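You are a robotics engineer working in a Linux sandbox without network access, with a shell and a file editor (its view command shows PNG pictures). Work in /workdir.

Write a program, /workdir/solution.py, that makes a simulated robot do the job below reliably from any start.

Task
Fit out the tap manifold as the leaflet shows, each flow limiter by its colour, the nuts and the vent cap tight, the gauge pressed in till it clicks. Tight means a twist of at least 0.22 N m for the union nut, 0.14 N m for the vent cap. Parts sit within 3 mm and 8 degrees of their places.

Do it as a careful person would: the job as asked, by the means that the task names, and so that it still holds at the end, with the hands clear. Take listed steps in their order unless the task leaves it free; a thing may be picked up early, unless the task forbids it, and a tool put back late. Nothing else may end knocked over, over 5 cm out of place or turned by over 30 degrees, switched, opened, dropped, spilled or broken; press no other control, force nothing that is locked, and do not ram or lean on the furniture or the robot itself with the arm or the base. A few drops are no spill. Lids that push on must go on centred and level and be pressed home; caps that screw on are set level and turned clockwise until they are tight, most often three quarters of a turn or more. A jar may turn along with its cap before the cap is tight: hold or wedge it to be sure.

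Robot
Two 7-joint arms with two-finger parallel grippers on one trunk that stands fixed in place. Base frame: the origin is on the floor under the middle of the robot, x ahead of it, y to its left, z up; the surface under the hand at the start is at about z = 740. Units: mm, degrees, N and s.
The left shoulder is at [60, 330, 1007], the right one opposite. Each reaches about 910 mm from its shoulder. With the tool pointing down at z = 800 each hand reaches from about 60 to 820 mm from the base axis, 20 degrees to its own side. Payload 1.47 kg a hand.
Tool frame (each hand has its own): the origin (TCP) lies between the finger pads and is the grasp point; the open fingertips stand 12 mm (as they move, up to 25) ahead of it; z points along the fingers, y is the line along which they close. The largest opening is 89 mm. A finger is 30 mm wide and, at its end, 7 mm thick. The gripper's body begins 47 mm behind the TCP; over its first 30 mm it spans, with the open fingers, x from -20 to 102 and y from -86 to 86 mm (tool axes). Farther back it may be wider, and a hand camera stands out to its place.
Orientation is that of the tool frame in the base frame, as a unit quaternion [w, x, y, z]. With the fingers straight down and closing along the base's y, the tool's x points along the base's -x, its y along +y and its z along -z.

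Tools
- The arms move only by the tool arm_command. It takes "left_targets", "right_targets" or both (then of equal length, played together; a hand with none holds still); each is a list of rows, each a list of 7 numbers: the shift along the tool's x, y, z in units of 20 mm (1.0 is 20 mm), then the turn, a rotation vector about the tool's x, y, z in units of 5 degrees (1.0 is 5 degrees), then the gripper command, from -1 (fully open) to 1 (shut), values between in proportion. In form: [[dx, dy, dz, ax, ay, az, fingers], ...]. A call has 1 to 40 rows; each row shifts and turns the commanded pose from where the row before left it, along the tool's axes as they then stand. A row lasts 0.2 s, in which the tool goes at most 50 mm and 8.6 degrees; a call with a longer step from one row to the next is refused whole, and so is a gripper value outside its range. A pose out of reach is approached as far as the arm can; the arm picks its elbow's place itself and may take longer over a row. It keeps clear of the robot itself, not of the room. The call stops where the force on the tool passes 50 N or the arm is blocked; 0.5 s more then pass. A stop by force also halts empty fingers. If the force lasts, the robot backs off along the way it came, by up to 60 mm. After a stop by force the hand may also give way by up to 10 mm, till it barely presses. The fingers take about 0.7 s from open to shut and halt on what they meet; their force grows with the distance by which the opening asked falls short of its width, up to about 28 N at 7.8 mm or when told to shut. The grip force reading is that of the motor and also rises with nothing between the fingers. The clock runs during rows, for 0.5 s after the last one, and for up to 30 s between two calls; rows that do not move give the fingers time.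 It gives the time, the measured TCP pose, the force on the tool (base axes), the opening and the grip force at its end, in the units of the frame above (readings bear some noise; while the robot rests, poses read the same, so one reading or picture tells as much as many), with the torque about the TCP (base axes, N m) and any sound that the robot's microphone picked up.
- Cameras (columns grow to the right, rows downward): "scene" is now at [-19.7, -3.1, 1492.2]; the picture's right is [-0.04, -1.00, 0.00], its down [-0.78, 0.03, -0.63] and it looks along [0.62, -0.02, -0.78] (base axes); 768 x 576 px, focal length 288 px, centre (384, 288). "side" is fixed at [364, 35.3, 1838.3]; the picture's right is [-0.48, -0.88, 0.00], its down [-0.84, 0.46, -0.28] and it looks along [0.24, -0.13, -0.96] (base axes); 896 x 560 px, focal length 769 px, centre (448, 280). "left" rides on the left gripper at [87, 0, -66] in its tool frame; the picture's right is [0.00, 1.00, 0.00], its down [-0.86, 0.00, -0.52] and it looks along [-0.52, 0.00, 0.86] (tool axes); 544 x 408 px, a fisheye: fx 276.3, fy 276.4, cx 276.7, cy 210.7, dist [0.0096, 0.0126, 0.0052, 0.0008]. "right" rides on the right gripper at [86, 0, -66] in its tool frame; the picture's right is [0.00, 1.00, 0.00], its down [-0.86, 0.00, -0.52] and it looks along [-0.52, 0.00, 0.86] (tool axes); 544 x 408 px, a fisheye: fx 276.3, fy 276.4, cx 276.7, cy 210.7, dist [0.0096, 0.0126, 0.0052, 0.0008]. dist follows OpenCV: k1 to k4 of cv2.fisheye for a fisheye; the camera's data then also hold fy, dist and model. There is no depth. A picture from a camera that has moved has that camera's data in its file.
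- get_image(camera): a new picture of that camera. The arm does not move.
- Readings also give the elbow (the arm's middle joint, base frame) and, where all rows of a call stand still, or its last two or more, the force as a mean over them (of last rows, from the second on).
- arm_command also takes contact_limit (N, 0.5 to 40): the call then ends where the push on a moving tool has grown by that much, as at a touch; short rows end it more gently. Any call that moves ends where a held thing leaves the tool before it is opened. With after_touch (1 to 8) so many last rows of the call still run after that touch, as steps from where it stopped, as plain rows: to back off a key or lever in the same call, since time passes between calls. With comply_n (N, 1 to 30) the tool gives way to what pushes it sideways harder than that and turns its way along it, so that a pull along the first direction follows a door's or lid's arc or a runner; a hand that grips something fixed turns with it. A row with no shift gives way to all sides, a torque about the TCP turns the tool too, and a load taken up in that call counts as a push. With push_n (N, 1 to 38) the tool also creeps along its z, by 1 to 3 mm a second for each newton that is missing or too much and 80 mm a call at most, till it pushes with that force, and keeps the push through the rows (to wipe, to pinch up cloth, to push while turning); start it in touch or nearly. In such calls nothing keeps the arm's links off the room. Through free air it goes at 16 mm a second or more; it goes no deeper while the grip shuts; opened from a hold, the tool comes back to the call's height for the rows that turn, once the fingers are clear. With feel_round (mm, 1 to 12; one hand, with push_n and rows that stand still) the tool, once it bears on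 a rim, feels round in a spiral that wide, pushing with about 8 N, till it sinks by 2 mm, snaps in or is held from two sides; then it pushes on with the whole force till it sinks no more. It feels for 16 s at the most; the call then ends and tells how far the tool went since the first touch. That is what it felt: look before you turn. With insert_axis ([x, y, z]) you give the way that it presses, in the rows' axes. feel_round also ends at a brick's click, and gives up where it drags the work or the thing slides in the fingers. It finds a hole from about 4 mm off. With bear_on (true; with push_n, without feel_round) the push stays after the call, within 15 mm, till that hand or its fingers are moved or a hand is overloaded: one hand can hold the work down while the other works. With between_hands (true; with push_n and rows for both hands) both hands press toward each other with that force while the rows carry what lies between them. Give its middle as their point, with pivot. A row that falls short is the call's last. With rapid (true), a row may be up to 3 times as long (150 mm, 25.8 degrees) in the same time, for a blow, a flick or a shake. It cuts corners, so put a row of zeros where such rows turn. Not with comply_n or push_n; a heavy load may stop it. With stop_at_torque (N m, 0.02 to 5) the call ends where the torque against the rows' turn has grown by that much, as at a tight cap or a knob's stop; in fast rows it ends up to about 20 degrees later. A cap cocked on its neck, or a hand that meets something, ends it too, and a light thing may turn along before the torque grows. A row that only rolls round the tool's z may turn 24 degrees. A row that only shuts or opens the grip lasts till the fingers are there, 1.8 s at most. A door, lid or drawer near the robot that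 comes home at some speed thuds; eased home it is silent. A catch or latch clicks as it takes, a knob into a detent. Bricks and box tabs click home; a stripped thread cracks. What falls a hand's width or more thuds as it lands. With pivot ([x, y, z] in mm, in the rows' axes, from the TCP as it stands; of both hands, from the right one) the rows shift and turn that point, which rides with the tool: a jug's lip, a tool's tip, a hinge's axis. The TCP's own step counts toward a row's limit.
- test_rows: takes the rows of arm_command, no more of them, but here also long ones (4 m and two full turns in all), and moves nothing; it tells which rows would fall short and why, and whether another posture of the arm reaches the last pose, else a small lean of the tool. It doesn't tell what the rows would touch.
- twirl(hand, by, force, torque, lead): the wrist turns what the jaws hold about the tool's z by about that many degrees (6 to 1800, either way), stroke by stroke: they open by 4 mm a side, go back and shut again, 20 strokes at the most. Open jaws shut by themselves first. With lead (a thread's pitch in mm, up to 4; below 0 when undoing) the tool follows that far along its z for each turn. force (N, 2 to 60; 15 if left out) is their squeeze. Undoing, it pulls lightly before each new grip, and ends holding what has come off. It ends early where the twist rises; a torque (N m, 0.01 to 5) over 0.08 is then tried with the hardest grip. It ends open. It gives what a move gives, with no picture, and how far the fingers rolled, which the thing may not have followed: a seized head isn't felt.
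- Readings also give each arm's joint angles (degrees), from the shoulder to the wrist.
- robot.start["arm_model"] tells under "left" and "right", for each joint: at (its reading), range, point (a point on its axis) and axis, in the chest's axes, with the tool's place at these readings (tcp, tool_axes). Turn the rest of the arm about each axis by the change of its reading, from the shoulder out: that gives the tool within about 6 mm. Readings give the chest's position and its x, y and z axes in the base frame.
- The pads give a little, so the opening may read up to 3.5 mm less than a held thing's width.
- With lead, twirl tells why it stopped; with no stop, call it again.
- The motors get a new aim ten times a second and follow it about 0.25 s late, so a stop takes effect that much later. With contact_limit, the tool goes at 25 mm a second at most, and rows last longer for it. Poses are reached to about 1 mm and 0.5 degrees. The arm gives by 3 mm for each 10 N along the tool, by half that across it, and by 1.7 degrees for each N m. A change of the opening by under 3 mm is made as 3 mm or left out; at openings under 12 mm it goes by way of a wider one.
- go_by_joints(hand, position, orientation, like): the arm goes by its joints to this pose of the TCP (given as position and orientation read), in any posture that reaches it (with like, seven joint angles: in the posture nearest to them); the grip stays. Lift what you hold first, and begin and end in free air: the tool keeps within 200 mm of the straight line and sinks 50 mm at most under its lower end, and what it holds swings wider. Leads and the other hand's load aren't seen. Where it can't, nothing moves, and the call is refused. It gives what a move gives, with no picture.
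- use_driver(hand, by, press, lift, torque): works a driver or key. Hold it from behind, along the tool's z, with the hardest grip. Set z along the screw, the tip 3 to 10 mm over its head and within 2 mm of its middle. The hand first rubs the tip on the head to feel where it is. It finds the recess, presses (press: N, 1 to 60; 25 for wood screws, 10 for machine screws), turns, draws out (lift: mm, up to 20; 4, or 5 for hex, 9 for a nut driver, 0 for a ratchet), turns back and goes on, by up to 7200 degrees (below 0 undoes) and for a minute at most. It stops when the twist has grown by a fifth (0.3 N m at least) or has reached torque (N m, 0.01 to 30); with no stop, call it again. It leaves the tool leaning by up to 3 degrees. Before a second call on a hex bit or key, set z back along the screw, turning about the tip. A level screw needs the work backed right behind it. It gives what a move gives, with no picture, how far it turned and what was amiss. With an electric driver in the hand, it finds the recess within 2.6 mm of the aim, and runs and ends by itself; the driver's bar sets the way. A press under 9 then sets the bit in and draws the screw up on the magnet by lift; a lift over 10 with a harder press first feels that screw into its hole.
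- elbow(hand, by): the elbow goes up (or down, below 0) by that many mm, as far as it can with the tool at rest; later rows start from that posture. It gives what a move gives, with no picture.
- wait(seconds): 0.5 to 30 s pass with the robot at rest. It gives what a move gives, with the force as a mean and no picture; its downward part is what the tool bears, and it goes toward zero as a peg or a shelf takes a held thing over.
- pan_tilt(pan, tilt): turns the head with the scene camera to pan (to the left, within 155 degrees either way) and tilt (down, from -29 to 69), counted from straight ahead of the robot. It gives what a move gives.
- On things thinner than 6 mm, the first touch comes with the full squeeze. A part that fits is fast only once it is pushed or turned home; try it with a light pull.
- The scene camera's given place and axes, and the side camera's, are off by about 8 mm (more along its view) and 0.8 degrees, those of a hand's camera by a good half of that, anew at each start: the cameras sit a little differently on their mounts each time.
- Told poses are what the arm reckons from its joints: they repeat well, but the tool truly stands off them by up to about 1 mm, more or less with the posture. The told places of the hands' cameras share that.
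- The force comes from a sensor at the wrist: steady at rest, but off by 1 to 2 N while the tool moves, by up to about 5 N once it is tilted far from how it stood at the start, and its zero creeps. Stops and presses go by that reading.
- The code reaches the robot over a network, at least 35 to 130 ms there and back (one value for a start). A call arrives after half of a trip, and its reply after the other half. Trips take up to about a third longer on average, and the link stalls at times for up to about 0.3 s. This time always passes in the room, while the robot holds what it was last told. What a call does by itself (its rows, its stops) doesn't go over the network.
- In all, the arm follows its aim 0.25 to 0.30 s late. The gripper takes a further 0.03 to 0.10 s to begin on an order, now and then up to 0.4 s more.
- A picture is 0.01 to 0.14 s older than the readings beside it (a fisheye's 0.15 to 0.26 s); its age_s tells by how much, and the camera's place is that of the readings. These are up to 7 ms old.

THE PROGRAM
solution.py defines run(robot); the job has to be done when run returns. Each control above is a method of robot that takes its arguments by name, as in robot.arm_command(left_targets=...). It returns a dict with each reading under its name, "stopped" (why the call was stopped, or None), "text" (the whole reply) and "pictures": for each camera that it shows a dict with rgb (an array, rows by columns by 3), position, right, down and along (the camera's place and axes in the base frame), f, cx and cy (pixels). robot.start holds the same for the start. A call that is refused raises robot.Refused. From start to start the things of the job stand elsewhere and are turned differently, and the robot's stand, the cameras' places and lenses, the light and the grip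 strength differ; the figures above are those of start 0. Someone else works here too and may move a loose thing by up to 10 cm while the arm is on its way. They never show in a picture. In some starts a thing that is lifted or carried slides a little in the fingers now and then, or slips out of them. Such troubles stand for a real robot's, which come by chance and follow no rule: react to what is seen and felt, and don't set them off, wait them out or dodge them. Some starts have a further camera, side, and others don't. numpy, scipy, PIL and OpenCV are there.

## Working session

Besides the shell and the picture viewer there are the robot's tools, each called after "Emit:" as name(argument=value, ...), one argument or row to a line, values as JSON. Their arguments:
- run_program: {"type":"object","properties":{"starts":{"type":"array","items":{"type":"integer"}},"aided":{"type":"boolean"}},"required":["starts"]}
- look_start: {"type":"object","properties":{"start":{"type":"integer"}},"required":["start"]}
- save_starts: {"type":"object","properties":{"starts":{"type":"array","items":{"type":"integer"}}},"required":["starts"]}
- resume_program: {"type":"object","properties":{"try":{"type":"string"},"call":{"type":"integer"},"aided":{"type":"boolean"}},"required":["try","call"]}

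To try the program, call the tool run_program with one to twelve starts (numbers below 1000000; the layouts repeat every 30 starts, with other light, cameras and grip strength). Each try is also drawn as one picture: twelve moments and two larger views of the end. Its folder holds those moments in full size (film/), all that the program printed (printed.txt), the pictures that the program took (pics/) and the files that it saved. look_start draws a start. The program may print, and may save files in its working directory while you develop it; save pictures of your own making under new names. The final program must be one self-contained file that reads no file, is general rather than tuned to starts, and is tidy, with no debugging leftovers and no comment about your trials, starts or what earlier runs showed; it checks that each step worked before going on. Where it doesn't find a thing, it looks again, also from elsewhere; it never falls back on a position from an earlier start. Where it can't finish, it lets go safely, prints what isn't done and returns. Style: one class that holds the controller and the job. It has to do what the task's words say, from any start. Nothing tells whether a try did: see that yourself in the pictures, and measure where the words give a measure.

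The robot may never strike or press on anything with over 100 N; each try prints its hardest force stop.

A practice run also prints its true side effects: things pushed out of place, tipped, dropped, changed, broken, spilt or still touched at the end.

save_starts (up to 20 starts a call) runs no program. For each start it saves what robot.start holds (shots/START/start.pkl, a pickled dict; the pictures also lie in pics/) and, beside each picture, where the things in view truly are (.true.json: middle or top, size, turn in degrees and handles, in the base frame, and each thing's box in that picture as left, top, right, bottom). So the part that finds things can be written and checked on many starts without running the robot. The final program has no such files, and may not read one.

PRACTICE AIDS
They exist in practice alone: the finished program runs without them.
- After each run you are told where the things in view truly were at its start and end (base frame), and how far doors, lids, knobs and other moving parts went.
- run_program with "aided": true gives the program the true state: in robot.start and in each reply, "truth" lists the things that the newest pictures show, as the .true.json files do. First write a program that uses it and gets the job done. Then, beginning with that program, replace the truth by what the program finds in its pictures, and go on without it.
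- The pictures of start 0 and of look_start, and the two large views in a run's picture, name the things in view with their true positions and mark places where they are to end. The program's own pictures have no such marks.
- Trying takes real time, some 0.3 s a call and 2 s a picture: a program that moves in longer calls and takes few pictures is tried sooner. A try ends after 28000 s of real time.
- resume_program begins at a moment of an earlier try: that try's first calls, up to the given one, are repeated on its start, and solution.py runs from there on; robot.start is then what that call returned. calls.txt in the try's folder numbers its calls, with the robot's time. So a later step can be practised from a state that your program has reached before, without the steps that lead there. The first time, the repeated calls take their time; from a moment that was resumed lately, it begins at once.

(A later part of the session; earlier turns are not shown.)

```bash
cd /workdir && cat src/a_head.py && cat src/d_finding.py
```

```text
"""Fits out the tap manifold: strainers, flow limiters, hose tails, union nuts, gauge, vent cap."""
import itertools
from types import SimpleNamespace

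import cv2
import numpy as np
from scipy import ndimage
from scipy.optimize import least_squares
from scipy.spatial.transform import Rotation

UP = np.array([0.0, 0.0, 1.0])
SIDES = {'left': 1, 'right': -1}
TABLE, TRUNK = 740.0, 200.0
FULL_OPENING = 89.0
STILL = ((0, 0, 0), (0, 0, 0))
AREA = ((250, 960), (-560, 580))
COLOURS = {'green': 2, 'orange': 1, 'blue': 1}

# Hues as (direction, spread, full strength) of the log chroma (red, blue over green) less the table's.
HUES = {
    'steel': (27, 24, 0.17), 'brass': (-55, 30, 0.3), 'red': (3, 20, 0.7),
    'green': (-143, 35, 0.38), 'orange': (-40, 22, 0.62), 'blue': (108, 28, 0.45),
}

# body: cylinders as (bottom, top, radius); marks: circles on the top as (radius, brightening outward);
# under: such circles on the foot; grasp: height of the finger's lowest corner over the foot, and how far
# the axis lies ahead of it; lies: elevations of the axis when toppled; settles: the lean it rights by itself.
KINDS = {
    'strainer': SimpleNamespace(count=4, hue='steel', body=[(0, 20, 8)], marks=[(5.2, 1), (8, -1)], under=[],
                                width=16, grasp=(9.5, 5), lies=(0,), settles=24),
    'tail': SimpleNamespace(count=4, hue='steel', body=[(0, 12, 12), (12, 40, 5.8)], marks=[(3.3, 1)], under=[],
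                            width=12, grasp=(19, 6), lies=(-14,), settles=24),
    'nut': SimpleNamespace(count=4, hue='brass', body=[(0, 25, 16.5)], marks=[(6.5, 1), (16, -1)], under=[(12.7, 1)],
                           width=33, grasp=(6, 9), lies=(0,), settles=24),
    'gauge': SimpleNamespace(count=1, hue='white', body=[(0, 15, 5), (15, 26, 8.5), (26, 42, 22)], marks=[(20, -1)],
                             under=[], width=44, grasp=(27, 8), lies=(0, 33), settles=0),
    'cap': SimpleNamespace(count=1, hue='red', body=[(0, 18, 13)], marks=[(13, -1)], under=[(8.3, 1)],
                           width=26.5, grasp=(5, 8), lies=(0,), settles=24),
    **{colour: SimpleNamespace(count=count, hue=colour, body=[(0, 16, 8)], marks=[(3.6, -1), (5.2, 1)],
                               under=[(3.6, -1), (5.2, 1)], width=16, grasp=(7, 4), lies=(0,), settles=24)
       for colour, count in COLOURS.items()},
}
TOPPLED_HUES = {'strainer': 'white', 'tail': 'white', 'gauge': 'grey and brass'}

# Each kind at its socket, as heights over the socket's top: where its foot first has to find its way,
# how far it is then led in, and where it comes to rest. guide: the circles to aim at, and their height.
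FITS = {
    'strainer': SimpleNamespace(entry=0, led=-5, rest=-24, guide=([(8.85, 1)], 0)),
    'tail': SimpleNamespace(entry=12, led=5, rest=3, guide=([(3.6, -1), (5.2, 1)], 12)),
    'nut': SimpleNamespace(entry=43, led=12, rest=-6.5, guide=([(3.3, 1)], 43)),
    'gauge': SimpleNamespace(entry=0, led=-4, rest=-14.5, guide=([(6.0, 1)], 0)),
    'cap': SimpleNamespace(entry=4, led=4, rest=-6, guide=None),
    **{colour: SimpleNamespace(entry=0, led=-3, rest=-4, guide=([(8.85, 1)], 0)) for colour in COLOURS},
}
TIGHT = {'nut': 0.22, 'cap': 0.14}
TURNING_TILTS = (-22, -13, -4, 10, 25, 40, 52, 64)
PINCHING_TILTS = (-13, -4, 5, 10, 15, 20, 25, 32, 40)
LOOKING_ATTITUDES = [*itertools.product(range(-160, 161, 20), (0, 15)), *itertools.product((-20, 0, 20), (30, 45, 60))]
ENTRY_OFFSETS = ((0, 0, 0), (-0.8, 0, 0), (0, 0.8, 0), (0.8, 0, 0), (0, -0.8, 0))
LEAST_NOVELTY = (0.18, 0.12, 0.08, 0.05)
TWIST_MARGIN = 0.13
SPARE_MOVES = 30
APPROACH = 45.0
PUSH, WORK_SPOT = 55.0, (490, 0, 0)
THREAD_PITCH, THREAD_TURNS = 2.0, 3

# The manifold's sockets from the gauge's end on, with their heights over the table.
SOCKET_NAMES = ('the gauge port', 'tap 1', 'tap 2', 'tap 3', 'tap 4', 'the vent')
SOCKET_PITCH = 66.0
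SOCKET_HEIGHTS = (66.5, 75, 75, 75, 75, 64)
PORT_BORE, GAUGE_BORE = 8.85, 6.0
PLATE_HEIGHT, BODY_HEIGHT = 7.0, 50.0
LEAFLET_WIDTH, LEAFLET_LENGTH, LEAFLET_LEAN = 420.0, 303.0, 30.0
# Step 3 on the leaflet, from its foot's middle: the key's swatches and the limiters drawn over the four taps.
LEAFLET_KEY = {'blue': (135, 265), 'orange': (162, 265), 'green': (189, 265)}
LEAFLET_TAPS = ((105.5, 243), (123.5, 240.5), (142, 238), (160.5, 235.5))


class Setback(Exception):
    """A step did not work out."""


class Job:
    """The controller of both arms, the hand cameras' vision, and the job itself."""

    def __init__(self, robot):
        self.robot = robot
        self.reading = robot.start
        self.aim = {hand: self.pose(hand) for hand in SIDES}
        self.opening = dict.fromkeys(SIDES, FULL_OPENING)
        self.mounts = {hand: np.zeros(7) for hand in SIDES}
        self.drift = {hand: np.array([-0.6, 0, 0]) for hand in SIDES}
        self.lens_places = {hand: [] for hand in SIDES}
        self.parked = set()
        self.sounds = ''
        self.surveys = 0
        self.sockets = self.leaflet = self.colours = self.held = self.placed = None
        self.own_sockets = {}
        self.fitted = [[] for _ in SOCKET_HEIGHTS]
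        self.parts = []
        self.scenery = np.empty((0, 3))
        self.first_views, self.first_places, self.phantoms, self.misses = [], [], [], []
        self.unrest, self.random = 0, np.random.default_rng(0)

    # ---------------------------------------------------------------- finding things

    def mosaic(self, views, height, step, layer_of, steepest=45):
        """The mean over the views of a layer on a level plane of the work area."""
        points = self.area_grid(height, step)
        total, weight = 0, 1e-3
        for view in views:
            values, clear = self.sample(view, points, layer_of(view), view.clear)
            slant = self.apart(points, view.position) / (view.position[2] - height) / np.tan(np.radians(steepest))
            share = clear * np.clip(1.5 - slant, 0.01, 1)
            total, weight = total + share * values, weight + share
        return points, (total / weight).astype(np.float32)

    @staticmethod
    def blob_filter(image, radius):
        """The mean over a disc less the mean over the band round it."""
        size = int(radius * 1.5) + 2
        distance = np.hypot(*np.mgrid[-size:size + 1, -size:size + 1])
        disc, band = distance <= radius, (distance > radius) & (distance <= size)
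        return cv2.filter2D(image, -1, (disc / disc.sum() - band / band.sum()).astype(np.float32))

    def find_manifold(self, views):
        """The six sockets: a row of four dark bores in brass, with a smaller bore at the gauge's end."""
        step = 2.0
        points, brass = self.mosaic(views, TABLE + SOCKET_HEIGHTS[1], step, lambda view: self.hue(view, 'brass'))
        _, dark = self.mosaic(views, TABLE + SOCKET_HEIGHTS[1], step, lambda view: np.clip(-view.light - 0.4, 0, 1))
        bores = np.maximum(self.blob_filter(dark, PORT_BORE / step) * cv2.blur(brass, (15, 15)), 0)
        bores = np.sqrt(cv2.dilate(bores, np.ones((3, 3), np.uint8)))
        places = (np.arange(6) - 2.5) * SOCKET_PITCH
        best = (0, None, None)
        for yaw in range(0, 180, 2):
            shifts = np.round(np.outer(places[1:5], self.heading(yaw)[:2]) / step).astype(int)
            row = np.mean([np.roll(bores, -shift, (0, 1)) for shift in shifts], 0)
            if row.max() > best[0]:
                best = (row.max(), points.reshape(-1, 3)[row.argmax()], yaw)
        score, centre, yaw = best
        if score < 0.2:
            return None
        heights = np.outer(TABLE + np.array(SOCKET_HEIGHTS), UP)
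        rows = [centre * [1, 1, 0] + np.outer(way * places + shift * SOCKET_PITCH, self.heading(yaw)) + heights
                for way in (1, -1) for shift in (-1, 0, 1)]
        return max(rows, key=lambda sockets: self.match_sockets(views, sockets))

    def match_sockets(self, views, sockets):
        """How well the views show the gauge's bore, the four ports' bores and the vent's brass at these places."""
        total = 0
        for socket, bore in zip(sockets, (GAUGE_BORE, *[PORT_BORE] * 4, None)):
            scores = [self.match_circles(view, socket, [(bore, 1)], 8)[0] if bore else
                      self.sample(view, self.grid(socket, 10, 2), self.hue(view, 'brass'))[0].mean()
                      for view in self.nearest(views, socket, 3)]
            total += np.median(scores or [0])
        return total

    def nearest(self, views, point, count):
        """The views that show the point most nearly from above."""
        seen = [view for view in views if self.sample(view, self.grid(point, 12, 12), view.clear)[0].min() > 0.5]
        return sorted(seen, key=lambda view: self.apart(view.position, point))[:count]

    def on_leaflet(self, leaflet, across, up):
        """Points of the leaflet (x, y and yaw of its foot's middle), to the right of and up from that middle."""
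        lean = np.radians(LEAFLET_LEAN)
        slope = self.heading(leaflet[2]) * np.sin(lean) + UP * np.cos(lean)
        return (np.array([leaflet[0], leaflet[1], TABLE + 4]) + np.multiply.outer(across, self.heading(leaflet[2] - 90))
                + np.multiply.outer(up, slope))

    def find_leaflet(self, views):
        """The leaflet's foot: the near edge of the white sheet behind the manifold."""
        step, half = 3.0, LEAFLET_WIDTH / 2
        middle = self.sockets.mean(0)
        views = [view for view in views if view.position[0] > middle[0] - 20]
        points, white = self.mosaic(views, TABLE + 4, step, lambda view: self.hue(view, 'steel'))
        behind = (points[..., 0] > middle[0] + 40) & (abs(points[..., 1] - middle[1]) < half)
        offsets = self.grid((0, 0, 0), half + 45, step)
        best = (0, None)
        for yaw in np.arange(-30, 30.1, 1.5):
            depth, across = offsets @ self.heading(yaw), abs(offsets @ self.heading(yaw - 90))
            sheet = (depth > 0) & (depth < 12) & (across < half)
            before = (depth < 0) & (depth > -12) & (across < half)
            beside = (depth > 0) & (depth < 12) & (across > half) & (across < half + 25)
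            weights = sheet / sheet.sum() - before / before.sum() - 0.2 * beside / beside.sum()
            scores = cv2.filter2D(white, -1, weights.astype(np.float32), borderType=cv2.BORDER_CONSTANT) * behind
            if scores.max() > best[0]:
                best = (scores.max(), np.append(points.reshape(-1, 3)[scores.argmax(), :2], yaw))
        return best[1] if best[0] > 0.4 else None

    def manifold_axes(self):
        along = (self.sockets[5] - self.sockets[0]) * [1, 1, 0]
        along /= np.linalg.norm(along)
        return np.array([along, np.cross(UP, along)])

    def on_manifold(self, points, half_width):
        along, across = np.moveaxis((points - self.sockets.mean(0)) @ self.manifold_axes().T, -1, 0)
        return (abs(along) < max(212, 165 + half_width)) & (abs(across) < half_width)

    def under_leaflet(self, points, margin=0.0):
        offset = points - self.on_leaflet(self.leaflet, 0, 0)
        return ((offset @ self.heading(self.leaflet[2]) > -margin)
                & (abs(offset @ self.heading(self.leaflet[2] - 90)) < LEAFLET_WIDTH / 2 + margin))

    def match_part(self, view, kind, foot, slack=6.0):
        """Fits an upright part's outline; of the gauge, that of its white dial."""
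        if kind == 'gauge':
            return self.match_outline(view, self.hue(view, 'white'), [(41, 42, 20)], foot, slack=slack)
        return self.match_outline(view, self.hue(view, KINDS[kind].hue), KINDS[kind].body, foot, slack=slack)

    def resting_axes(self, kind, step):
        """The ways in which a part's axis can point when it has come to rest."""
        return [UP, -UP] + [self.direction(azimuth, elevation)
                            for elevation in KINDS[kind].lies for azimuth in range(0, 360, step)]

    def match_resting(self, view, kind, place, axis, slack):
        """Fits the outline of a part that rests near the place with this axis; gives the score and the foot."""
        foot, layer = self.resting(kind, place, axis), self.hue(view, TOPPLED_HUES.get(kind, KINDS[kind].hue))
        return self.match_outline(view, layer, KINDS[kind].body, foot, self.frame(axis), slack) or (0, foot)

    def match_ends(self, views, kind, foot, axis):
        """How much the circles on the part's ends speak for this pose. A lying nut's bores shine; others are dark."""
        spec, evidence = KINDS[kind], 0
        way = -1 if kind == 'nut' and abs(axis[2]) < 0.5 else 1
        ends = (foot, -axis, spec.under), (foot + axis * self.height(kind), axis, spec.marks)
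        for view, (centre, outward, marks) in itertools.product(views, ends):
            sight = view.position - centre
            inner = [(radius, way * sign) for radius, sign in marks if radius < self.widest(kind)[2] - 1]
            if inner and sight @ outward > 0.45 * np.linalg.norm(sight):
                evidence += self.match_circles(view, centre, inner, 2.5, axes=self.frame(axis))[0] - 0.3
        return evidence

    def agree(self, fits):
        """The joint score and place of the best three fits of one part in different views."""
        scores, feet = map(np.array, zip(*sorted(fits, key=lambda fit: -fit[0])[:3]))
        foot = np.average(feet, 0, np.maximum(scores, 0.01))
        return scores.mean() - 0.02 * self.apart(feet, foot).mean() - 0.05 * (3 - len(scores)), foot

    def find_blobs(self, views, hue, height, radius, on_body=False):
        """Round patches of a hue at a height over the table, or over the manifold's body between its sockets."""
        step = 2.0
        points, plane = self.mosaic(views, TABLE + BODY_HEIGHT * on_body + height, step,
                                    lambda view: self.hue(view, hue))
        blobs = self.blob_filter(plane, radius / step)
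        peaks = (blobs > 0.15) & (blobs == ndimage.maximum_filter(blobs, 9))
        return [point for point in points[peaks & (self.on_manifold(points, 20) == on_body)]
                if not self.under_leaflet(point) and self.apart(self.sockets, point).min() > 2.3 * radius * on_body]

    def find_parts(self, views, kinds):
        """All upright parts on the table: blobs of their hue whose outlines fit in several views."""
        found = []
        for kind in kinds:
            _, top, radius = self.widest(kind)
            for point in self.find_blobs(views, KINDS[kind].hue, top - 3, radius):
                foot = self.resting(kind, point, UP)
                fits = [self.match_part(view, kind, foot) for view in self.nearest(views, point, 4)]
                if any(fits):
                    score, foot = self.agree(list(filter(None, fits)))
                    found.append(SimpleNamespace(kind=kind, foot=foot, axis=UP, score=score))
        parts = []
        for part in sorted(found, key=lambda part: -part.score):
            if part.score > 0.2 and all(self.apart(part.foot, other.foot) > 18 for other in parts):
                parts.append(part)
        return parts

    def likeness(self, views, part):
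        """How well the part's outline and the circles on its ends fit the views that are nearest to it."""
        middle = self.middle(part)
        near = self.nearest(views, middle, 3)
        if not near:
            return 0
        score, foot = self.agree([self.match_resting(view, part.kind, middle, part.axis, 5) for view in near])
        return max(score, 0) + 0.15 * max(self.match_ends(near, part.kind, foot, part.axis), 0)

    def novelty(self, views, part):
        """How much better the part fits these views than the first survey, unless a part stood there then.

        Far from where any part stood it counts for less: the things there are someone else's."""
        distance = min((self.apart(place, self.middle(part)) for place in self.first_places), default=0)
        before = self.likeness(self.first_views, part) if distance > 30 else 0
        return self.likeness(views, part) - before - np.clip((distance - 150) / 1000, 0, 0.12)

    def find_strays(self, views, kind, least):
        """Where a missing part may have come to rest, in any way up; the likeliest first."""
        radius, found = self.widest(kind)[2], self.find_parts(views, [kind])
        places = self.find_blobs(views, TOPPLED_HUES.get(kind, KINDS[kind].hue), radius + 4, radius)
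        for point in places + self.find_blobs(views, KINDS[kind].hue, radius + 6, radius, on_body=True):
            near, guesses = self.nearest(views, point, 3), []
            for axis in self.resting_axes(kind, 30) if near else ():
                score, foot = self.agree([self.match_resting(view, kind, point, axis, 9) for view in near])
                guesses.append(SimpleNamespace(kind=kind, foot=foot, axis=axis, score=score))
            found += sorted(guesses, key=lambda part: -part.score)[:1]
        found = [part for part in found if part.score > 0.25
                 and all(self.apart(place, self.middle(part)) > 8 for place in self.phantoms)]
        for part in found:
            part.score = self.novelty(views, part)
        return sorted((part for part in found if part.score > least), key=lambda part: -part.score)

    def find_scenery(self, views, parts):
        """Points that fill all else that stands on the table: what no view sees the table through.

        A long yellow stripe is the flat tape that marks off the next work place."""
        _, yellow = self.mosaic(views, TABLE, 4.0, lambda view: self.hue(view, 'brass'))
        tape = ndimage.binary_dilation(ndimage.uniform_filter1d(yellow, 80, axis=0) > 0.5)
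        solid, filled = True, []
        for height in range(6, 90, 7):
            points, share = self.mosaic(views, TABLE + height, 4.0, lambda view: self.hue(view, 'any'))
            solid = solid & (share > 0.93)
            filled.append(solid)
        other = filled[1] & ~tape & ~self.on_manifold(points, 52) & ~self.under_leaflet(points, 10)
        for part in parts:
            reach = np.hypot(self.widest(part.kind)[2], self.height(part.kind) / 2 * np.hypot(*part.axis[:2]))
            other &= self.apart(points, self.middle(part)) > reach + 6
        layers = [layer & other for layer in filled] + [np.zeros_like(other)]
        shells = [points[layer & ~ndimage.binary_erosion(layer & above)] * [1, 1, 0] + (TABLE + 6 + 7 * level) * UP
                  for level, (layer, above) in enumerate(zip(layers, layers[1:]))]
        return np.vstack(shells)

    def calibrate(self, hand, views):
        """Fits this hand's camera mount, and the manifold's place, to the port bores in its views."""
        views = [view for view in views if view.hand == hand]
        middle = self.sockets.mean(0) * [1, 1, 0]

        def sockets_of(guess):
            return middle + np.append(guess[7:9], 0) + (self.sockets - middle) @ self.about_vertical(guess[9]).T

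        def misses(guess):
            for view in views:
                self.place_camera(view, guess[:7])
            sockets = sockets_of(guess)
            pixels = [self.project(view, sockets[port]) - pixel for view, port, pixel in sightings]
            return np.concatenate([*pixels, guess[:7] / [8, 8, 8, 1.2, 1.2, 1.2, 1]])

        guess = np.append(self.mounts[hand], (0, 0, 0))
        for slack in (14, 4):
            sightings = []
            for view, port in itertools.product(views, range(1, 5)):
                bore = sockets_of(guess)[port]
                if self.nearest([view], bore, 1) and self.apart(view.position, bore) < 0.8 * (view.position - bore)[2]:
                    score, centre = self.match_circles(view, bore, [(PORT_BORE, 1)], slack)
                    if score > 0.5:
                        sightings.append((view, port, self.project(view, centre)))
            if len(sightings) < 6:
                raise Setback(f'the {hand} camera does not see the ports')
            guess = least_squares(misses, guess, loss='soft_l1', f_scale=0.7).x
            misses(guess)
        self.mounts[hand], self.own_sockets[hand] = guess[:7], sockets_of(guess)

    def leaflet_tints(self, view):
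        """How strongly the leaflet draws each colour over each tap; all zero where its key is not seen."""
        step = 0.5
        across, up = np.meshgrid(np.arange(70, 225, step), np.arange(205, 300, step), indexing='ij')
        patch, = self.sample(view, self.on_leaflet(self.leaflet, across, up), view.lens['rgb'])
        logs = np.log(patch.astype(np.float32) + 6)
        logs -= np.median(logs, (0, 1))
        chroma = logs - logs.mean(-1, keepdims=True)
        tints = {'blue': chroma[..., 2] - chroma[..., :2].max(-1), 'orange': chroma[..., 0] - chroma[..., 1:].max(-1),
                 'green': chroma[..., 1] - chroma[..., ::2].max(-1)}

        def around(colour, place, size, reach):
            layer = ndimage.gaussian_filter(tints[colour], size / step)
            cell = np.subtract(place, (across[0, 0], up[0, 0])) / step
            offsets = np.mgrid[-reach:reach + 0.1:step, -reach:reach + 0.1:step] / step
            return ndimage.map_coordinates(layer, offsets + cell[:, None, None], order=1)

        key = np.min([around(colour, place, 3, 25) for colour, place in LEAFLET_KEY.items()], 0)
        shift = np.array(np.unravel_index(key.argmax(), key.shape)) * step - 25
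        return (key.max() > 0.08) * np.array([[around(colour, shift + place, 1.2, 1).mean() for colour in COLOURS]
                                              for place in LEAFLET_TAPS])
```

```bash
cd /workdir && cat src/f_planning.py src/g_survey.py
```

```text
    # ---------------------------------------------------------------- keeping clear

    def skin(self, body, foot, axes=np.eye(3)):
        """Points on the surface of a turned body."""
        rings = [self.circle(radius, int(radius * 1.3) + 4) + height * UP
                 for bottom, top, radius in body for height in np.linspace(bottom, top, int((top - bottom) / 7) + 2)]
        return foot + np.vstack(rings) @ axes.T

    def outside(self, part):
        return self.skin(KINDS[part.kind].body, part.foot, self.frame(part.axis))

    def seat(self, kind, socket):
        """Where the foot of this kind comes to rest at the socket."""
        return self.sockets[socket] + FITS[kind].rest * UP

    def obstacles(self, but=None):
        """Points on all that the hands must not meet; but names a part or a socket to leave out."""
        clouds = [self.scenery]
        if self.leaflet is not None:
            across, up = np.meshgrid(np.linspace(-0.5, 0.5, 43) * LEAFLET_WIDTH, np.linspace(0, LEAFLET_LENGTH, 31))
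            sheet = self.on_leaflet(self.leaflet, across.ravel(), up.ravel())
            clouds += [sheet, sheet * [1, 1, 0] + (TABLE + 4) * UP]
        if self.sockets is not None:
            middle = np.append(self.sockets.mean(0)[:2], TABLE)
            for half_length, half_width, heights in ((208, 46, [PLATE_HEIGHT]), (196, 18, [12, 20, 28, 36, 43]),
                                                     (196, 16, [BODY_HEIGHT])):
                along, across, height = np.meshgrid(np.linspace(-half_length, half_length, 70),
                                                    np.linspace(-half_width, half_width, half_width // 4), heights)
                clouds.append(middle + np.stack([along, across, height], -1).reshape(-1, 3)
                              @ np.vstack([self.manifold_axes(), UP]))
            for socket, top in enumerate(self.sockets):
                if socket != but:
                    clouds.append(self.skin([(-32, -15, 15.5), (-15, 0, 12.5)], top))
                    clouds += [self.skin(KINDS[kind].body, self.seat(kind, socket)) for kind in self.fitted[socket]]
            placed = self.placed
            if placed is not None and self.held is None and placed.socket != but:
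                clouds.append(self.skin(KINDS[placed.kind].body, self.seat(placed.kind, placed.socket) + 4 * UP))
        clouds += [self.outside(part) for part in self.parts if part is not but]
        return np.vstack(clouds)

    def clearance(self, cloud, position, attitude, opening, laden=False):
        """The least distance from the hand, and from what it holds if laden, to the cloud; 30 at the most."""
        boxes = self.gripper_boxes(opening)
        heights = position[2] - TABLE + (boxes * (UP @ attitude)).min(1).sum(1)
        over_table = min(heights[:4].min() + 7, heights[4:].min() - 6)
        if laden and self.held is not None:
            load = self.outside(self.held)
            boxes = np.vstack([boxes, [[load.min(0), load.max(0)]]])
        near = (cloud - position) @ attitude
        near = near[((near > boxes.min((0, 1)) - 30) & (near < boxes.max((0, 1)) + 30)).all(1)]
        beyond = abs(near[:, None] - boxes.mean(1)) - (boxes[:, 1] - boxes[:, 0]) / 2
        distances = np.linalg.norm(np.maximum(beyond, 0), axis=-1) + np.minimum(beyond.max(-1), 0)
        return distances.min(initial=min(30, over_table))

    def stopover(self, hand, *poses):
        """A pose between two that lets the wrist roll the right way round, fingers down; None if not needed."""
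        bearings = np.array([self.bearing(hand, position) for position, _ in poses])
        rolls = ([self.azimuth(attitude[:, 1]) for _, attitude in poses] - bearings + 270) % 360 - 180
        tilts = np.degrees(np.arcsin([attitude[2, 0] for _, attitude in poses]))
        if np.ptp(rolls) > 60 and np.ptp(tilts) > 30 and tilts.max() > 35:
            roll = rolls[tilts.argmax()]
        elif np.ptp(bearings + rolls) > 140:
            roll = rolls.mean()
        else:
            return None
        position = np.clip((poses[0][0] + poses[1][0]) / 2, (400, -500, TABLE + 130), (600, 500, np.inf))
        return position, self.attitude(self.bearing(hand, position) + roll, 5)

    def travel(self, hand, position, attitude):
        """Goes up, across at the lowest level that is clear, and down to the pose."""
        while stopover := self.stopover(hand, self.aim[hand], (position, attitude)):
            self.travel(hand, *stopover)
        cloud, opening = self.obstacles(), self.reading[hand + '_opening']
        start, axes = self.aim[hand]
        turn = Rotation.from_matrix(axes.T @ attitude).as_rotvec()

        def clear(path):
            for leg, (begin, end) in enumerate(zip(path, path[1:])):
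                count = int(max(np.linalg.norm(end - begin) / 20, np.linalg.norm(turn) / 0.15)) + 2
                for share in np.linspace(0, 1, count):
                    turned = axes @ cv2.Rodrigues(turn * (1 if leg else share))[0]
                    if self.clearance(cloud, begin + share * (end - begin), turned, opening, laden=True) < 9:
                        return False
            return True

        def go(point, turned, slack):
            if not self.move(hand, point, turned) and (
                    self.reading['stopped'] or np.linalg.norm(self.pose(hand)[0] - point) > slack):
                raise Setback(f'the {hand} hand did not get through')

        detour = (min(start[0], position[0], 600), (start[1] + position[1]) / 2)
        levels = np.arange(min(start[2], position[2], TABLE + 200), TABLE + 215, 12)
        paths = [np.array([(*start[:2], max(start[2], level)), *[(*corner, level) for corner in corners],
                           (*position[:2], max(position[2], level))]) for corners in ([], [detour]) for level in levels]
        path = next(filter(clear, paths), paths[-1])
        if path[0, 2] > start[2] + 1:
            go(path[0], axes, 15)
        for corner in path[1:]:
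            go(corner, attitude, 25)
        if path[-1, 2] > position[2] + 1 or np.linalg.norm(self.aim[hand][0] - position) > 8:
            go(position, attitude, 0)

    def grasp_pose(self, kind, foot, yaw, tilt):
        """The tool's pose that holds an upright part with its foot there."""
        height, ahead = KINDS[kind].grasp
        ahead = np.clip(2.5 / np.tan(np.radians(max(tilt, 1))), ahead, 13)
        attitude = self.attitude(yaw, tilt)
        corner = attitude @ [-15, 0, self.fingertip(KINDS[kind].width)]
        return foot + height * UP - ahead * self.heading(yaw) - corner, attitude

    def awkwardness(self, hand, cloud, position, attitude, opening, way=UP):
        """What a pose costs for its twist of the arm and its lack of room; infinite where it cannot be used.

        The room counts also on the way in: from above, and for the last stretch against the direction given."""
        room = self.clearance(cloud, position, attitude, opening)
        wrist = position - 250 * attitude[:, 2]
        joints = self.posture(hand, position, attitude) if room > 1 and wrist[0] > TRUNK else None
        above = np.append((position + APPROACH * way)[:2], TABLE + 160)
        if joints is None or self.posture(hand, above, attitude) is None:
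            return np.inf
        for height in range(9, 120, 9):
            if room > 1:
                place = position + way * min(height, APPROACH) + UP * max(height - APPROACH, 0)
                room = min(room, self.clearance(cloud[cloud[:, 2] > place[2] - 60], place, attitude, opening))
        return np.inf if room <= 1 else ((max(0, 9 - room) / 3) ** 2 + (np.hypot(joints[2], joints[4]) / 45) ** 2
                                         + (max(0, 65 - joints[3]) / 15) ** 2 + self.unrest * self.random.random())

    def best_yaw(self, hand, kind, foot, tilt, cloud):
        """The cheapest way to hold the part there at this tilt, as (cost, yaw)."""
        best = (np.inf, None)
        for off in sorted(range(-84, 85, 12), key=abs):
            if (off / 50) ** 2 < best[0]:
                yaw = self.bearing(hand, foot) + off
                pose = self.grasp_pose(kind, foot, yaw, tilt)
                cost = (off / 50) ** 2 + self.awkwardness(hand, cloud, *pose, KINDS[kind].width + 12)
                best = min(best, (cost, yaw), key=lambda choice: choice[0])
        return best

    def plan_carry(self, part, socket=None):
        """The hand, the tilt and the yaws to take an upright part, and to bring it to the socket if one is given."""
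        source, target = self.obstacles(but=part), self.obstacles(but=socket)
        best = SimpleNamespace(cost=np.inf)
        for hand, tilt in itertools.product(SIDES, (15, 5, 25, 32, 39, 46)):
            cost, goal_yaw = ((tilt - 15) / 15) ** 2, None
            if cost < best.cost and socket is not None:
                goal = self.sockets[socket] + FITS[part.kind].led * UP
                there, goal_yaw = self.best_yaw(hand, part.kind, goal, tilt, target)
                cost += there
            if cost < best.cost:
                here, yaw = self.best_yaw(hand, part.kind, part.foot, tilt, source)
                if cost + here < best.cost:
                    best = SimpleNamespace(cost=cost + here, hand=hand, tilt=tilt, yaw=yaw, goal_yaw=goal_yaw)
        return best

    def free_spots(self, cloud):
        """Bare places on the table before the manifold, the roomiest first."""
        spots = self.grid((470, 0, TABLE), 270, 30).reshape(-1, 3)
        spots = spots[abs(spots[:, 0] - 470) < 100]
        cloud = cloud[cloud[:, 0] < 700]
        room = np.array([self.apart(cloud, spot).min(initial=75) for spot in spots])
        return spots[np.argsort(0.02 * self.apart(spots, WORK_SPOT) - room)][:max(8, (room > 40).sum())]

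    def plan_landing(self, hand, hold, cloud):
        """The cheapest spot and yaw to set down a part that is held so, as (cost, spot, yaw)."""
        best = (np.inf, None, None)
        for (rank, spot), off in itertools.product(enumerate(self.free_spots(cloud)), (0, 15, -15)):
            cost = rank / 25 + abs(off) / 30
            if cost < best[0]:
                yaw = self.bearing(hand, spot) + off
                attitude = self.attitude(yaw, hold.tilt)
                position = self.resting(hold.kind, spot, attitude @ hold.axis) - attitude @ hold.foot
                cost += self.awkwardness(hand, cloud, position, attitude, hold.width + 10)
                best = min(best, (cost, spot, yaw), key=lambda choice: choice[0])
        return best

    def camera_pose(self, hand, place, yaw, tilt):
        """The tool's pose that puts its camera at this place."""
        start = self.robot.start
        w, x, y, z = start[hand + '_orientation']
        offset = Rotation.from_quat([x, y, z, w]).inv().apply(
            np.subtract(start['pictures'][hand]['position'], start[hand + '_position']))
        attitude = self.attitude(yaw, tilt)
        return place - attitude @ offset, attitude

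    def look_at(self, hand, point, yaw, tilt, height=135):
        """A close view of the point from as nearly above as the hand gets; None if it gets nowhere near."""
        cloud, opening = self.obstacles(), self.reading[hand + '_opening']
        for ahead, extra in itertools.product((0, 25, -25, 50, -50), range(0, 151, 15)):
            back = (height + extra) * np.tan(np.radians(max(0, tilt - 27))) - ahead
            pose = self.camera_pose(hand, point + (height + extra) * UP - back * self.heading(yaw), yaw, tilt)
            if self.clearance(cloud, *pose, opening, laden=True) > 12 and self.posture(hand, *pose) is not None:
                self.travel(hand, *pose)
                return self.see(hand)
        return None

    # ---------------------------------------------------------------- getting to know the place

    def overview(self):
        """Views of the whole work area from above, from other places each time."""
        shift = (0, -35, 20)[self.surveys % 3]
        self.surveys += 1
        views = []
        for hand, side in SIDES.items():
            self.use(hand)
            self.fingers(hand, 20)
            for lane, y in enumerate((400, 240, 80)):
                for x, tilt in ((290, 0), (420, 10), (570, 20), (725, 30))[::(-1) ** lane]:
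                    position = np.array([x - abs(shift) * (x > 300), side * (y + shift), TABLE + 180])
                    self.travel(hand, position, self.attitude(self.bearing(hand, position), tilt))
                    views.append(self.see(hand))
        return views

    def missing(self):
        """The kinds of which a part is neither fitted nor known on the table."""
        known = [part.kind for part in self.parts] + sum(self.fitted, [])
        return [kind for kind, spec in KINDS.items() if known.count(kind) < spec.count]

    def wanted(self, part):
        """Whether this can be a missing part: it rests on something, and no socket or known part is in its place."""
        middle = self.middle(part)
        rests = abs(self.resting(part.kind, middle, part.axis) - part.foot)[2] < 20
        return part.kind in self.missing() and rests and self.apart(self.sockets, middle).min() > 16 and all(
            self.apart(middle, self.middle(other)) > self.widest(other.kind)[2] + 4 for other in self.parts)

    def forget(self, part):
        self.parts = [other for other in self.parts if other is not part]

    def note_scenery(self, views):
        """Notes what else stands on the table; the first views with all parts known are kept to compare with."""
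        self.scenery = self.find_scenery(views, self.parts)
        if not self.first_views and not self.missing():
            self.first_views, self.first_places = views, [self.middle(part) for part in self.parts]

    def search(self, least):
        """Looks over the table for the parts that are missing, and closely at what has at least this novelty."""
        views = self.overview()
        self.scenery = self.find_scenery(views, self.parts)
        for kind in self.missing():
            for part in itertools.islice(filter(self.wanted, self.find_strays(views, kind, least)), 5):
                self.examine(part)
        self.note_scenery(views)

    def get_bearings(self):
        """Finds the manifold and the leaflet, calibrates both hand cameras on the ports, and finds the parts."""
        views = self.overview()
        self.sockets = self.find_manifold(views)
        self.leaflet = None if self.sockets is None else self.find_leaflet(views)
        if self.leaflet is None:
            raise Setback('the manifold and its leaflet were not found')
        for hand in ('right', 'left'):
            self.use(hand)
            ports = sorted(self.sockets[1:5], key=lambda port: -SIDES[hand] * port[1])
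            for port, off, tilt, height in ((0, -40, 15, 135), (1, 0, 32, 135), (0, 40, 15, 135),
                                            (0, 0, 5, 200), (2, 0, 28, 200)):
                view = self.look_at(hand, ports[port], self.bearing(hand, ports[port]) + off, tilt, height)
                views += [view] if view else []
            self.calibrate(hand, views)
        self.sockets = np.mean(list(self.own_sockets.values()), 0)
        leaflet = self.find_leaflet(views)
        self.leaflet = self.leaflet if leaflet is None else leaflet
        for part in self.find_parts(views, KINDS):
            if part.score > 0.4 and self.wanted(part) and not self.on_manifold(part.foot, 46):
                self.parts.append(part)
        self.note_scenery(views)

    def read_leaflet(self):
        """Notes the limiters' colours for the four taps, from step 3 of the leaflet."""
        panel = self.on_leaflet(self.leaflet, 140, 250)
        orders = set(itertools.permutations([colour for colour, count in COLOURS.items() for _ in range(count)]))
        tints = np.zeros((4, len(COLOURS)))
        for distance, hand in itertools.product((210, 170), sorted(SIDES, key=lambda hand: -SIDES[hand] * panel[1])):
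            yaw = self.bearing(hand, panel)
            pose = self.camera_pose(hand, panel + distance * (0.67 * UP - 0.74 * self.heading(yaw)), yaw, 58)
            if self.posture(hand, *pose) is not None and self.clearance(self.obstacles(), *pose, 20) > 25:
                self.use(hand)
                self.travel(hand, *pose)
                tints += self.leaflet_tints(self.see(hand))
                self.park(hand)
            ranked = sorted((sum(tap[list(COLOURS).index(colour)] for tap, colour in zip(tints, order)), order)
                            for order in orders)
            if ranked[-1][0] - ranked[-2][0] > 0.15:
                self.colours = ranked[-1][1]
                return
        raise Setback('the leaflet could not be read')
```

```bash
cd /workdir && cat src/h_handling.py src/k_job.py
```

```text
    # ---------------------------------------------------------------- handling a part

    def match_top(self, view, kind, foot, slack):
        """Fits the circles on an upright part's top; gives the score and the foot."""
        spec = KINDS[kind]
        top = self.height(kind) * UP
        score, centre = self.match_circles(view, foot + top, spec.marks, slack,
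                                           self.hue(view, 'red') if kind == 'cap' else None)
        return score, centre - top

    def confirm(self, part, plan):
        """Looks closely at a part and notes where it stands; tells whether it is there."""
        top = part.foot + self.height(part.kind) * UP
        for height in (135, 170):
            view = self.look_at(plan.hand, top, plan.yaw, min(plan.tilt, 27), height)
            outline = view and self.match_part(view, part.kind, part.foot, slack=12)
            if outline and outline[0] > 0.35:
                score, foot = self.match_top(view, part.kind, outline[1], 3)
                if score > 0.35:
                    part.foot = foot
                    return True
        return False

    def holding(self):
        held = self.held
        return abs(self.reading[held.hand + '_opening'] - held.width) < 2.5

    def held_foot(self):
        position, attitude = self.pose(self.held.hand)
        return position + attitude @ self.held.foot

    def grip(self, hand, part, position, attitude, width, tilt, way=UP, slack=0):
        """Comes down on the part with open fingers and closes them on it.

        The tilt is the one to set it down with; slack is how much less than the width it may prove to be."""
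        opening = self.opening[hand]
        self.misses.append((self.middle(part), attitude[:, 1]))
        self.travel(hand, position + APPROACH * way, attitude)
        self.forget(part)
        if self.move(hand, position, step=8, contact_limit=5) or self.pose(hand)[0][2] < position[2] + 4:
            self.fingers(hand, 0)
        found = self.reading[hand + '_opening']
        if not -2.5 - slack <= found - width <= 2.5:
            if found < 2:
                self.phantoms.append(self.middle(part))
            self.fingers(hand, opening)
            self.move(hand, position + APPROACH * way, step=8, contact_limit=8)
            raise Setback(f'the fingers did not get hold of the {part.kind}')
        self.misses = []
        position, attitude = self.see(hand).tool
        foot, axis = (part.foot - position) @ attitude, part.axis @ attitude
        foot[1] = -axis[1] * self.height(part.kind) / 2
        self.held = SimpleNamespace(hand=hand, kind=part.kind, foot=foot, axis=axis, tilt=tilt,
                                    width=found if slack else width)

    def lift_off(self, part, way=UP):
        """Lifts the part that was just gripped, gently at first; lets go again if it proves to be fast."""
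        held, position = self.held, self.aim[self.held.hand][0]
        lifted = self.move(held.hand, position + 10 * way, step=2, contact_limit=10)
        if not lifted:
            self.held = None
            self.fingers(held.hand, held.width + 10)
        self.move(held.hand, position + APPROACH * way, step=8)
        if not lifted:
            self.phantoms.append(self.middle(part))
            raise Setback(f'what looked like a loose {part.kind} does not lift')

    def pick(self, part, plan):
        hand, width = plan.hand, KINDS[part.kind].width
        self.use(hand)
        self.fingers(hand, width + 12)
        if not self.confirm(part, plan):
            self.examine(part)
            raise Setback(f'the {part.kind} is not as it was')
        self.grip(hand, part, *self.grasp_pose(part.kind, part.foot, plan.yaw, plan.tilt), width, plan.tilt)

    def release(self):
        """Opens the fingers and lifts them clear of the part."""
        held, self.held = self.held, None
        self.fingers(held.hand, held.width + 10)
        self.rise(held.hand, self.height(held.kind) + 5, step=15)

    def carry_pose(self, foot, yaw):
        attitude = self.attitude(yaw, self.held.tilt)
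        return foot - attitude @ self.held.foot, attitude

    def lead(self, foot, step=1.2, limit=3.0):
        """Leads the held part's foot gently to a place; tells whether it got there without bearing on anything."""
        hand = self.held.hand
        before = self.force(hand)
        arrived = self.move(hand, foot - self.aim[hand][1] @ self.held.foot, step=step, contact_limit=limit)
        return arrived and (self.force(hand) - before)[2] < 2

    def set_down(self):
        """Puts the held part on a free spot of the table, and looks how it has come to rest."""
        held = self.held
        _, spot, yaw = self.plan_landing(held.hand, held, self.obstacles())
        if spot is None:
            held.tilt = min(held.tilt, 45) - 10
            raise Setback(f'there is no room to set the {held.kind} down')
        axis = self.attitude(yaw, held.tilt) @ held.axis
        foot = self.resting(held.kind, spot, axis)
        self.travel(held.hand, *self.carry_pose(foot + 15 * UP, yaw))
        self.lead(foot - 2 * UP, step=1.5)
        self.release()
        self.examine(SimpleNamespace(kind=held.kind, foot=foot, axis=axis))

    def let_go(self):
        """Lowers the held part where it is till it bears on something, and opens the fingers."""
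        if self.held is not None:
            self.lead(np.append(self.held_foot()[:2], TABLE - 2), step=3)
            self.release()

    def relay(self, part):
        """Moves an upright part to where there is room and both hands reach it."""
        plan = self.plan_carry(part)
        if plan.cost == np.inf:
            return self.turn_over(part)
        self.pick(part, plan)
        self.set_down()

    def withdraw(self):
        """Lifts the hands straight out of the work, after opening the fingers unless they still carry a part."""
        self.rest()
        if self.held is not None:
            self.held.width = self.reading[self.held.hand + '_opening']
            if self.held.width < 4:
                self.held = None
        for hand in sorted(set(SIDES) - self.parked):
            if self.held is None:
                self.fingers(hand, min(self.reading[hand + '_opening'] + 14, FULL_OPENING))
            if self.held is None and self.aim[hand][0][2] > TABLE + 190:
                self.unwind(hand)
            else:
                self.rise(hand, 60, step=10, contact_limit=8)
                if self.held is not None and self.reading['stopped']:
                    self.release()

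    def get_clear(self, setback):
        """Tells of a setback and withdraws, also from one that comes while withdrawing."""
        for _ in range(4):
            print('Setback:', setback)
            try:
                return self.withdraw()
            except Setback as again:
                setback = again

    def aim_at(self, socket, plan):
        """Looks at the socket past the held part; gives the point to lead the part to, at the socket's top."""
        fit, below = FITS[self.held.kind], self.fitted[socket]
        top = self.own_sockets[plan.hand][socket]
        marks, height = fit.guide or (None, 0)
        view = self.look_at(plan.hand, top + height * UP, plan.goal_yaw, plan.tilt)
        if view is None:
            raise Setback('the socket cannot be looked at')
        if marks is None:
            return top
        score, centre = self.match_circles(view, top + height * UP, marks, 3.5)
        if score < 0.35:
            if len(below) > 1:
                self.note_placed(below.pop(), socket, plan)
            raise Setback(f'the place for the {self.held.kind} does not look right')
        return centre - height * UP

    def enter(self, target, yaw):
        """Leads the held part into or onto its place, feeling round where it bears on a rim; gives that place."""
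        hand, fit, turn = self.held.hand, FITS[self.held.kind], self.about_vertical(yaw)
        target = target + turn @ self.drift[hand]
        self.travel(hand, *self.carry_pose(target + (fit.entry + 14) * UP, yaw))
        for offset in ENTRY_OFFSETS:
            aim = target + turn @ offset
            self.move(hand, self.carry_pose(aim + (fit.entry + 3) * UP, yaw)[0], step=8, contact_limit=4)
            if not self.lead(aim + fit.led * UP) and self.held_foot()[2] > target[2] + fit.led + 1:
                self.play(hand, [STILL] * 2, push_n=5, feel_round=4, insert_axis=(-UP @ self.aim[hand][1]).tolist())
                self.aim[hand] = self.pose(hand)
                aim = self.held_foot()
            foot = self.held_foot()
            if foot[2] < target[2] + fit.led + 2:
                self.drift[hand] += np.clip(0.4 * (aim - target) @ turn, -0.5, 0.5) * [1, 1, 0]
                return np.append(foot[:2], target[2])
            self.rise(hand, max(target[2] + fit.entry + 3 - foot[2], 3), step=3)
        raise Setback(f'the {self.held.kind} did not go in')

    # ---------------------------------------------------------------- the job

    def sits(self, kind, socket, plan):
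        """Looks, if need be twice, whether a part of this kind sits at the socket."""
        spec, (_, shoulder, radius) = KINDS[kind], self.widest(kind)
        foot = self.own_sockets[plan.hand][socket] + (FITS[kind].rest + 4 * (kind in TIGHT)) * UP
        top = foot + self.height(kind) * UP
        self.use(plan.hand)
        for yaw, height in ((plan.goal_yaw, 135), (self.bearing(plan.hand, foot), 160)):
            if view := self.look_at(plan.hand, top, yaw, min(plan.tilt, 27), height):
                hue = self.hue(view, spec.hue)
                score, _ = self.match_circles(view, top, spec.marks, 2.25, hue if kind in TIGHT else None)
                tint, = self.sample(view, [foot + shoulder * UP + self.circle(0.74 * radius)], hue)
                if score > 0.33 and tint.mean() > (0 if kind == 'strainer' else 0.7):
                    return True
        return False

    def note_placed(self, kind, socket, plan):
        """Notes a part at its socket that has yet to be checked and made fast."""
        self.placed = SimpleNamespace(kind=kind, socket=socket, plan=plan, tries=0, turned=0, clicked=False)

    def install(self, part, socket):
        """Brings an upright part to its socket and lets go of it there, or first to a better place on the table."""
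        kind, plan = part.kind, self.plan_carry(part, socket)
        if plan.cost > 12 + 2 * self.unrest and not (plan.cost < np.inf and self.roomy(part)):
            return self.relay(part)
        self.pick(part, plan)
        target = self.aim_at(socket, plan)
        self.note_placed(kind, socket, plan)
        place = self.enter(target, plan.goal_yaw)
        if kind in TIGHT:
            self.start_thread(place)
        elif kind == 'gauge':
            self.press_home(place)
        else:
            self.release()

    def regrip(self, kind, socket, plan, height, slack=0):
        """Takes hold of a part at its socket, with its foot this high over the socket's top; gives the part."""
        part = SimpleNamespace(kind=kind, foot=self.own_sockets[plan.hand][socket] + height * UP, axis=UP)
        self.use(plan.hand)
        self.fingers(plan.hand, KINDS[kind].width + 12 + slack / 2)
        self.grip(plan.hand, part, *self.grasp_pose(kind, part.foot, plan.goal_yaw, plan.tilt),
                  KINDS[kind].width + slack, plan.tilt, slack=slack)
        return part

    def secure(self):
        """Checks the part that was last brought to a socket, makes it fast, and counts it as fitted.

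        If it does not sit there and is not known elsewhere, it may be stuck askew: the fingers feel for it."""
        kind, socket, plan = self.placed.kind, self.placed.socket, self.placed.plan
        self.placed.tries += 1
        if self.placed.tries > 3 or not self.sits(kind, socket, plan):
            self.placed = None
            if kind in self.missing():
                self.lift_off(self.regrip(kind, socket, plan, FITS[kind].led, slack=12))
            raise Setback(f'the {kind} did not sit at its place')
        if kind in TIGHT:
            self.screw_tight(kind, socket)
        elif kind == 'gauge' and not self.placed.clicked:
            self.regrip(kind, socket, plan, FITS[kind].rest + 3)
            self.press_home(self.own_sockets[plan.hand][socket])
        self.fitted[socket].append(kind)
        self.placed, self.unrest = None, 0

    def roomy(self, part):
        """Whether the part stands about as well as a relay would put it."""
        return self.apart(self.free_spots(self.obstacles(but=part))[:30], part.foot).min() < 25

    def next_pair(self, wanted):
        """A part and its socket: paired from left to right, toppled parts first, then the farthest."""
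        pairs = []
        for kind in sorted(set(wanted.values())):
            sockets = sorted((socket for socket in wanted if wanted[socket] == kind), key=lambda i: self.sockets[i, 1])
            parts = sorted((part for part in self.parts if part.kind == kind), key=lambda part: part.foot[1])
            pairs += zip(parts, sockets)
        return max(pairs, key=lambda pair: (pair[0].axis[2] < 0.9, pair[0].foot[0]), default=(None, None))

    def steps(self):
        """What is left of each of the leaflet's steps, as the kind that it puts at each socket."""
        taps = range(1, 5)
        steps = [dict.fromkeys(taps, 'strainer'), dict(zip(taps, self.colours or ['limiter'] * 4)),
                 dict.fromkeys(taps, 'tail'), dict.fromkeys(taps, 'nut'), {0: 'gauge'}, {5: 'cap'}]
        steps = [{socket: kind for socket, kind in step.items() if kind not in self.fitted[socket]} for step in steps]
        return list(filter(None, steps))

    def fit_out(self):
        """Works through the steps in their order; after a setback it finds and rights what went astray."""
        searches = most_fitted = idle = 0
        while self.steps() and idle < SPARE_MOVES:
            part, socket = self.next_pair(self.steps()[0])
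            searches = searches if self.missing() and self.placed is None else 0
            try:
                if self.held is not None:
                    self.set_down()
                elif self.placed is not None:
                    self.secure()
                elif self.missing() and searches < (1 if part else len(LEAST_NOVELTY)):
                    searches += 1
                    self.search(LEAST_NOVELTY[searches - 1])
                elif part is None:
                    return
                elif part.axis[2] < 0.9 or len(self.missed(part)) > 1:
                    self.turn_over(part)
                else:
                    self.install(part, socket)
            except Setback as setback:
                self.unrest = min(self.unrest + 1, 4)
                self.get_clear(setback)
            idle += 1
            if sum(map(len, self.fitted)) > most_fitted:
                most_fitted, idle = sum(map(len, self.fitted)), 0

    def attempt(self, action, *arguments):
        """Tries an action up to three times; tells whether it worked."""
        for _ in range(3):
            try:
                action(*arguments)
                return True
            except Setback as setback:
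                self.get_clear(setback)
        return False

    def finish(self):
        """Puts down what is still held, takes the hands clear, and tells what is not done."""
        if not self.attempt(lambda: self.held is None or self.set_down()):
            self.attempt(self.let_go)
        for hand in SIDES:
            self.attempt(self.park, hand)
        undone = [f'{kind} at {SOCKET_NAMES[socket]}' for step in self.steps() for socket, kind in step.items()]
        print('Not done: ' + ', '.join(undone) if undone else 'The manifold is fitted out.')

    def run(self):
        for hand in SIDES:
            self.attempt(self.unwind, hand)
        self.parked = set(SIDES)
        if self.attempt(self.get_bearings) and self.attempt(self.read_leaflet):
            self.fit_out()
        self.finish()


def run(robot):
    Job(robot).run()
```

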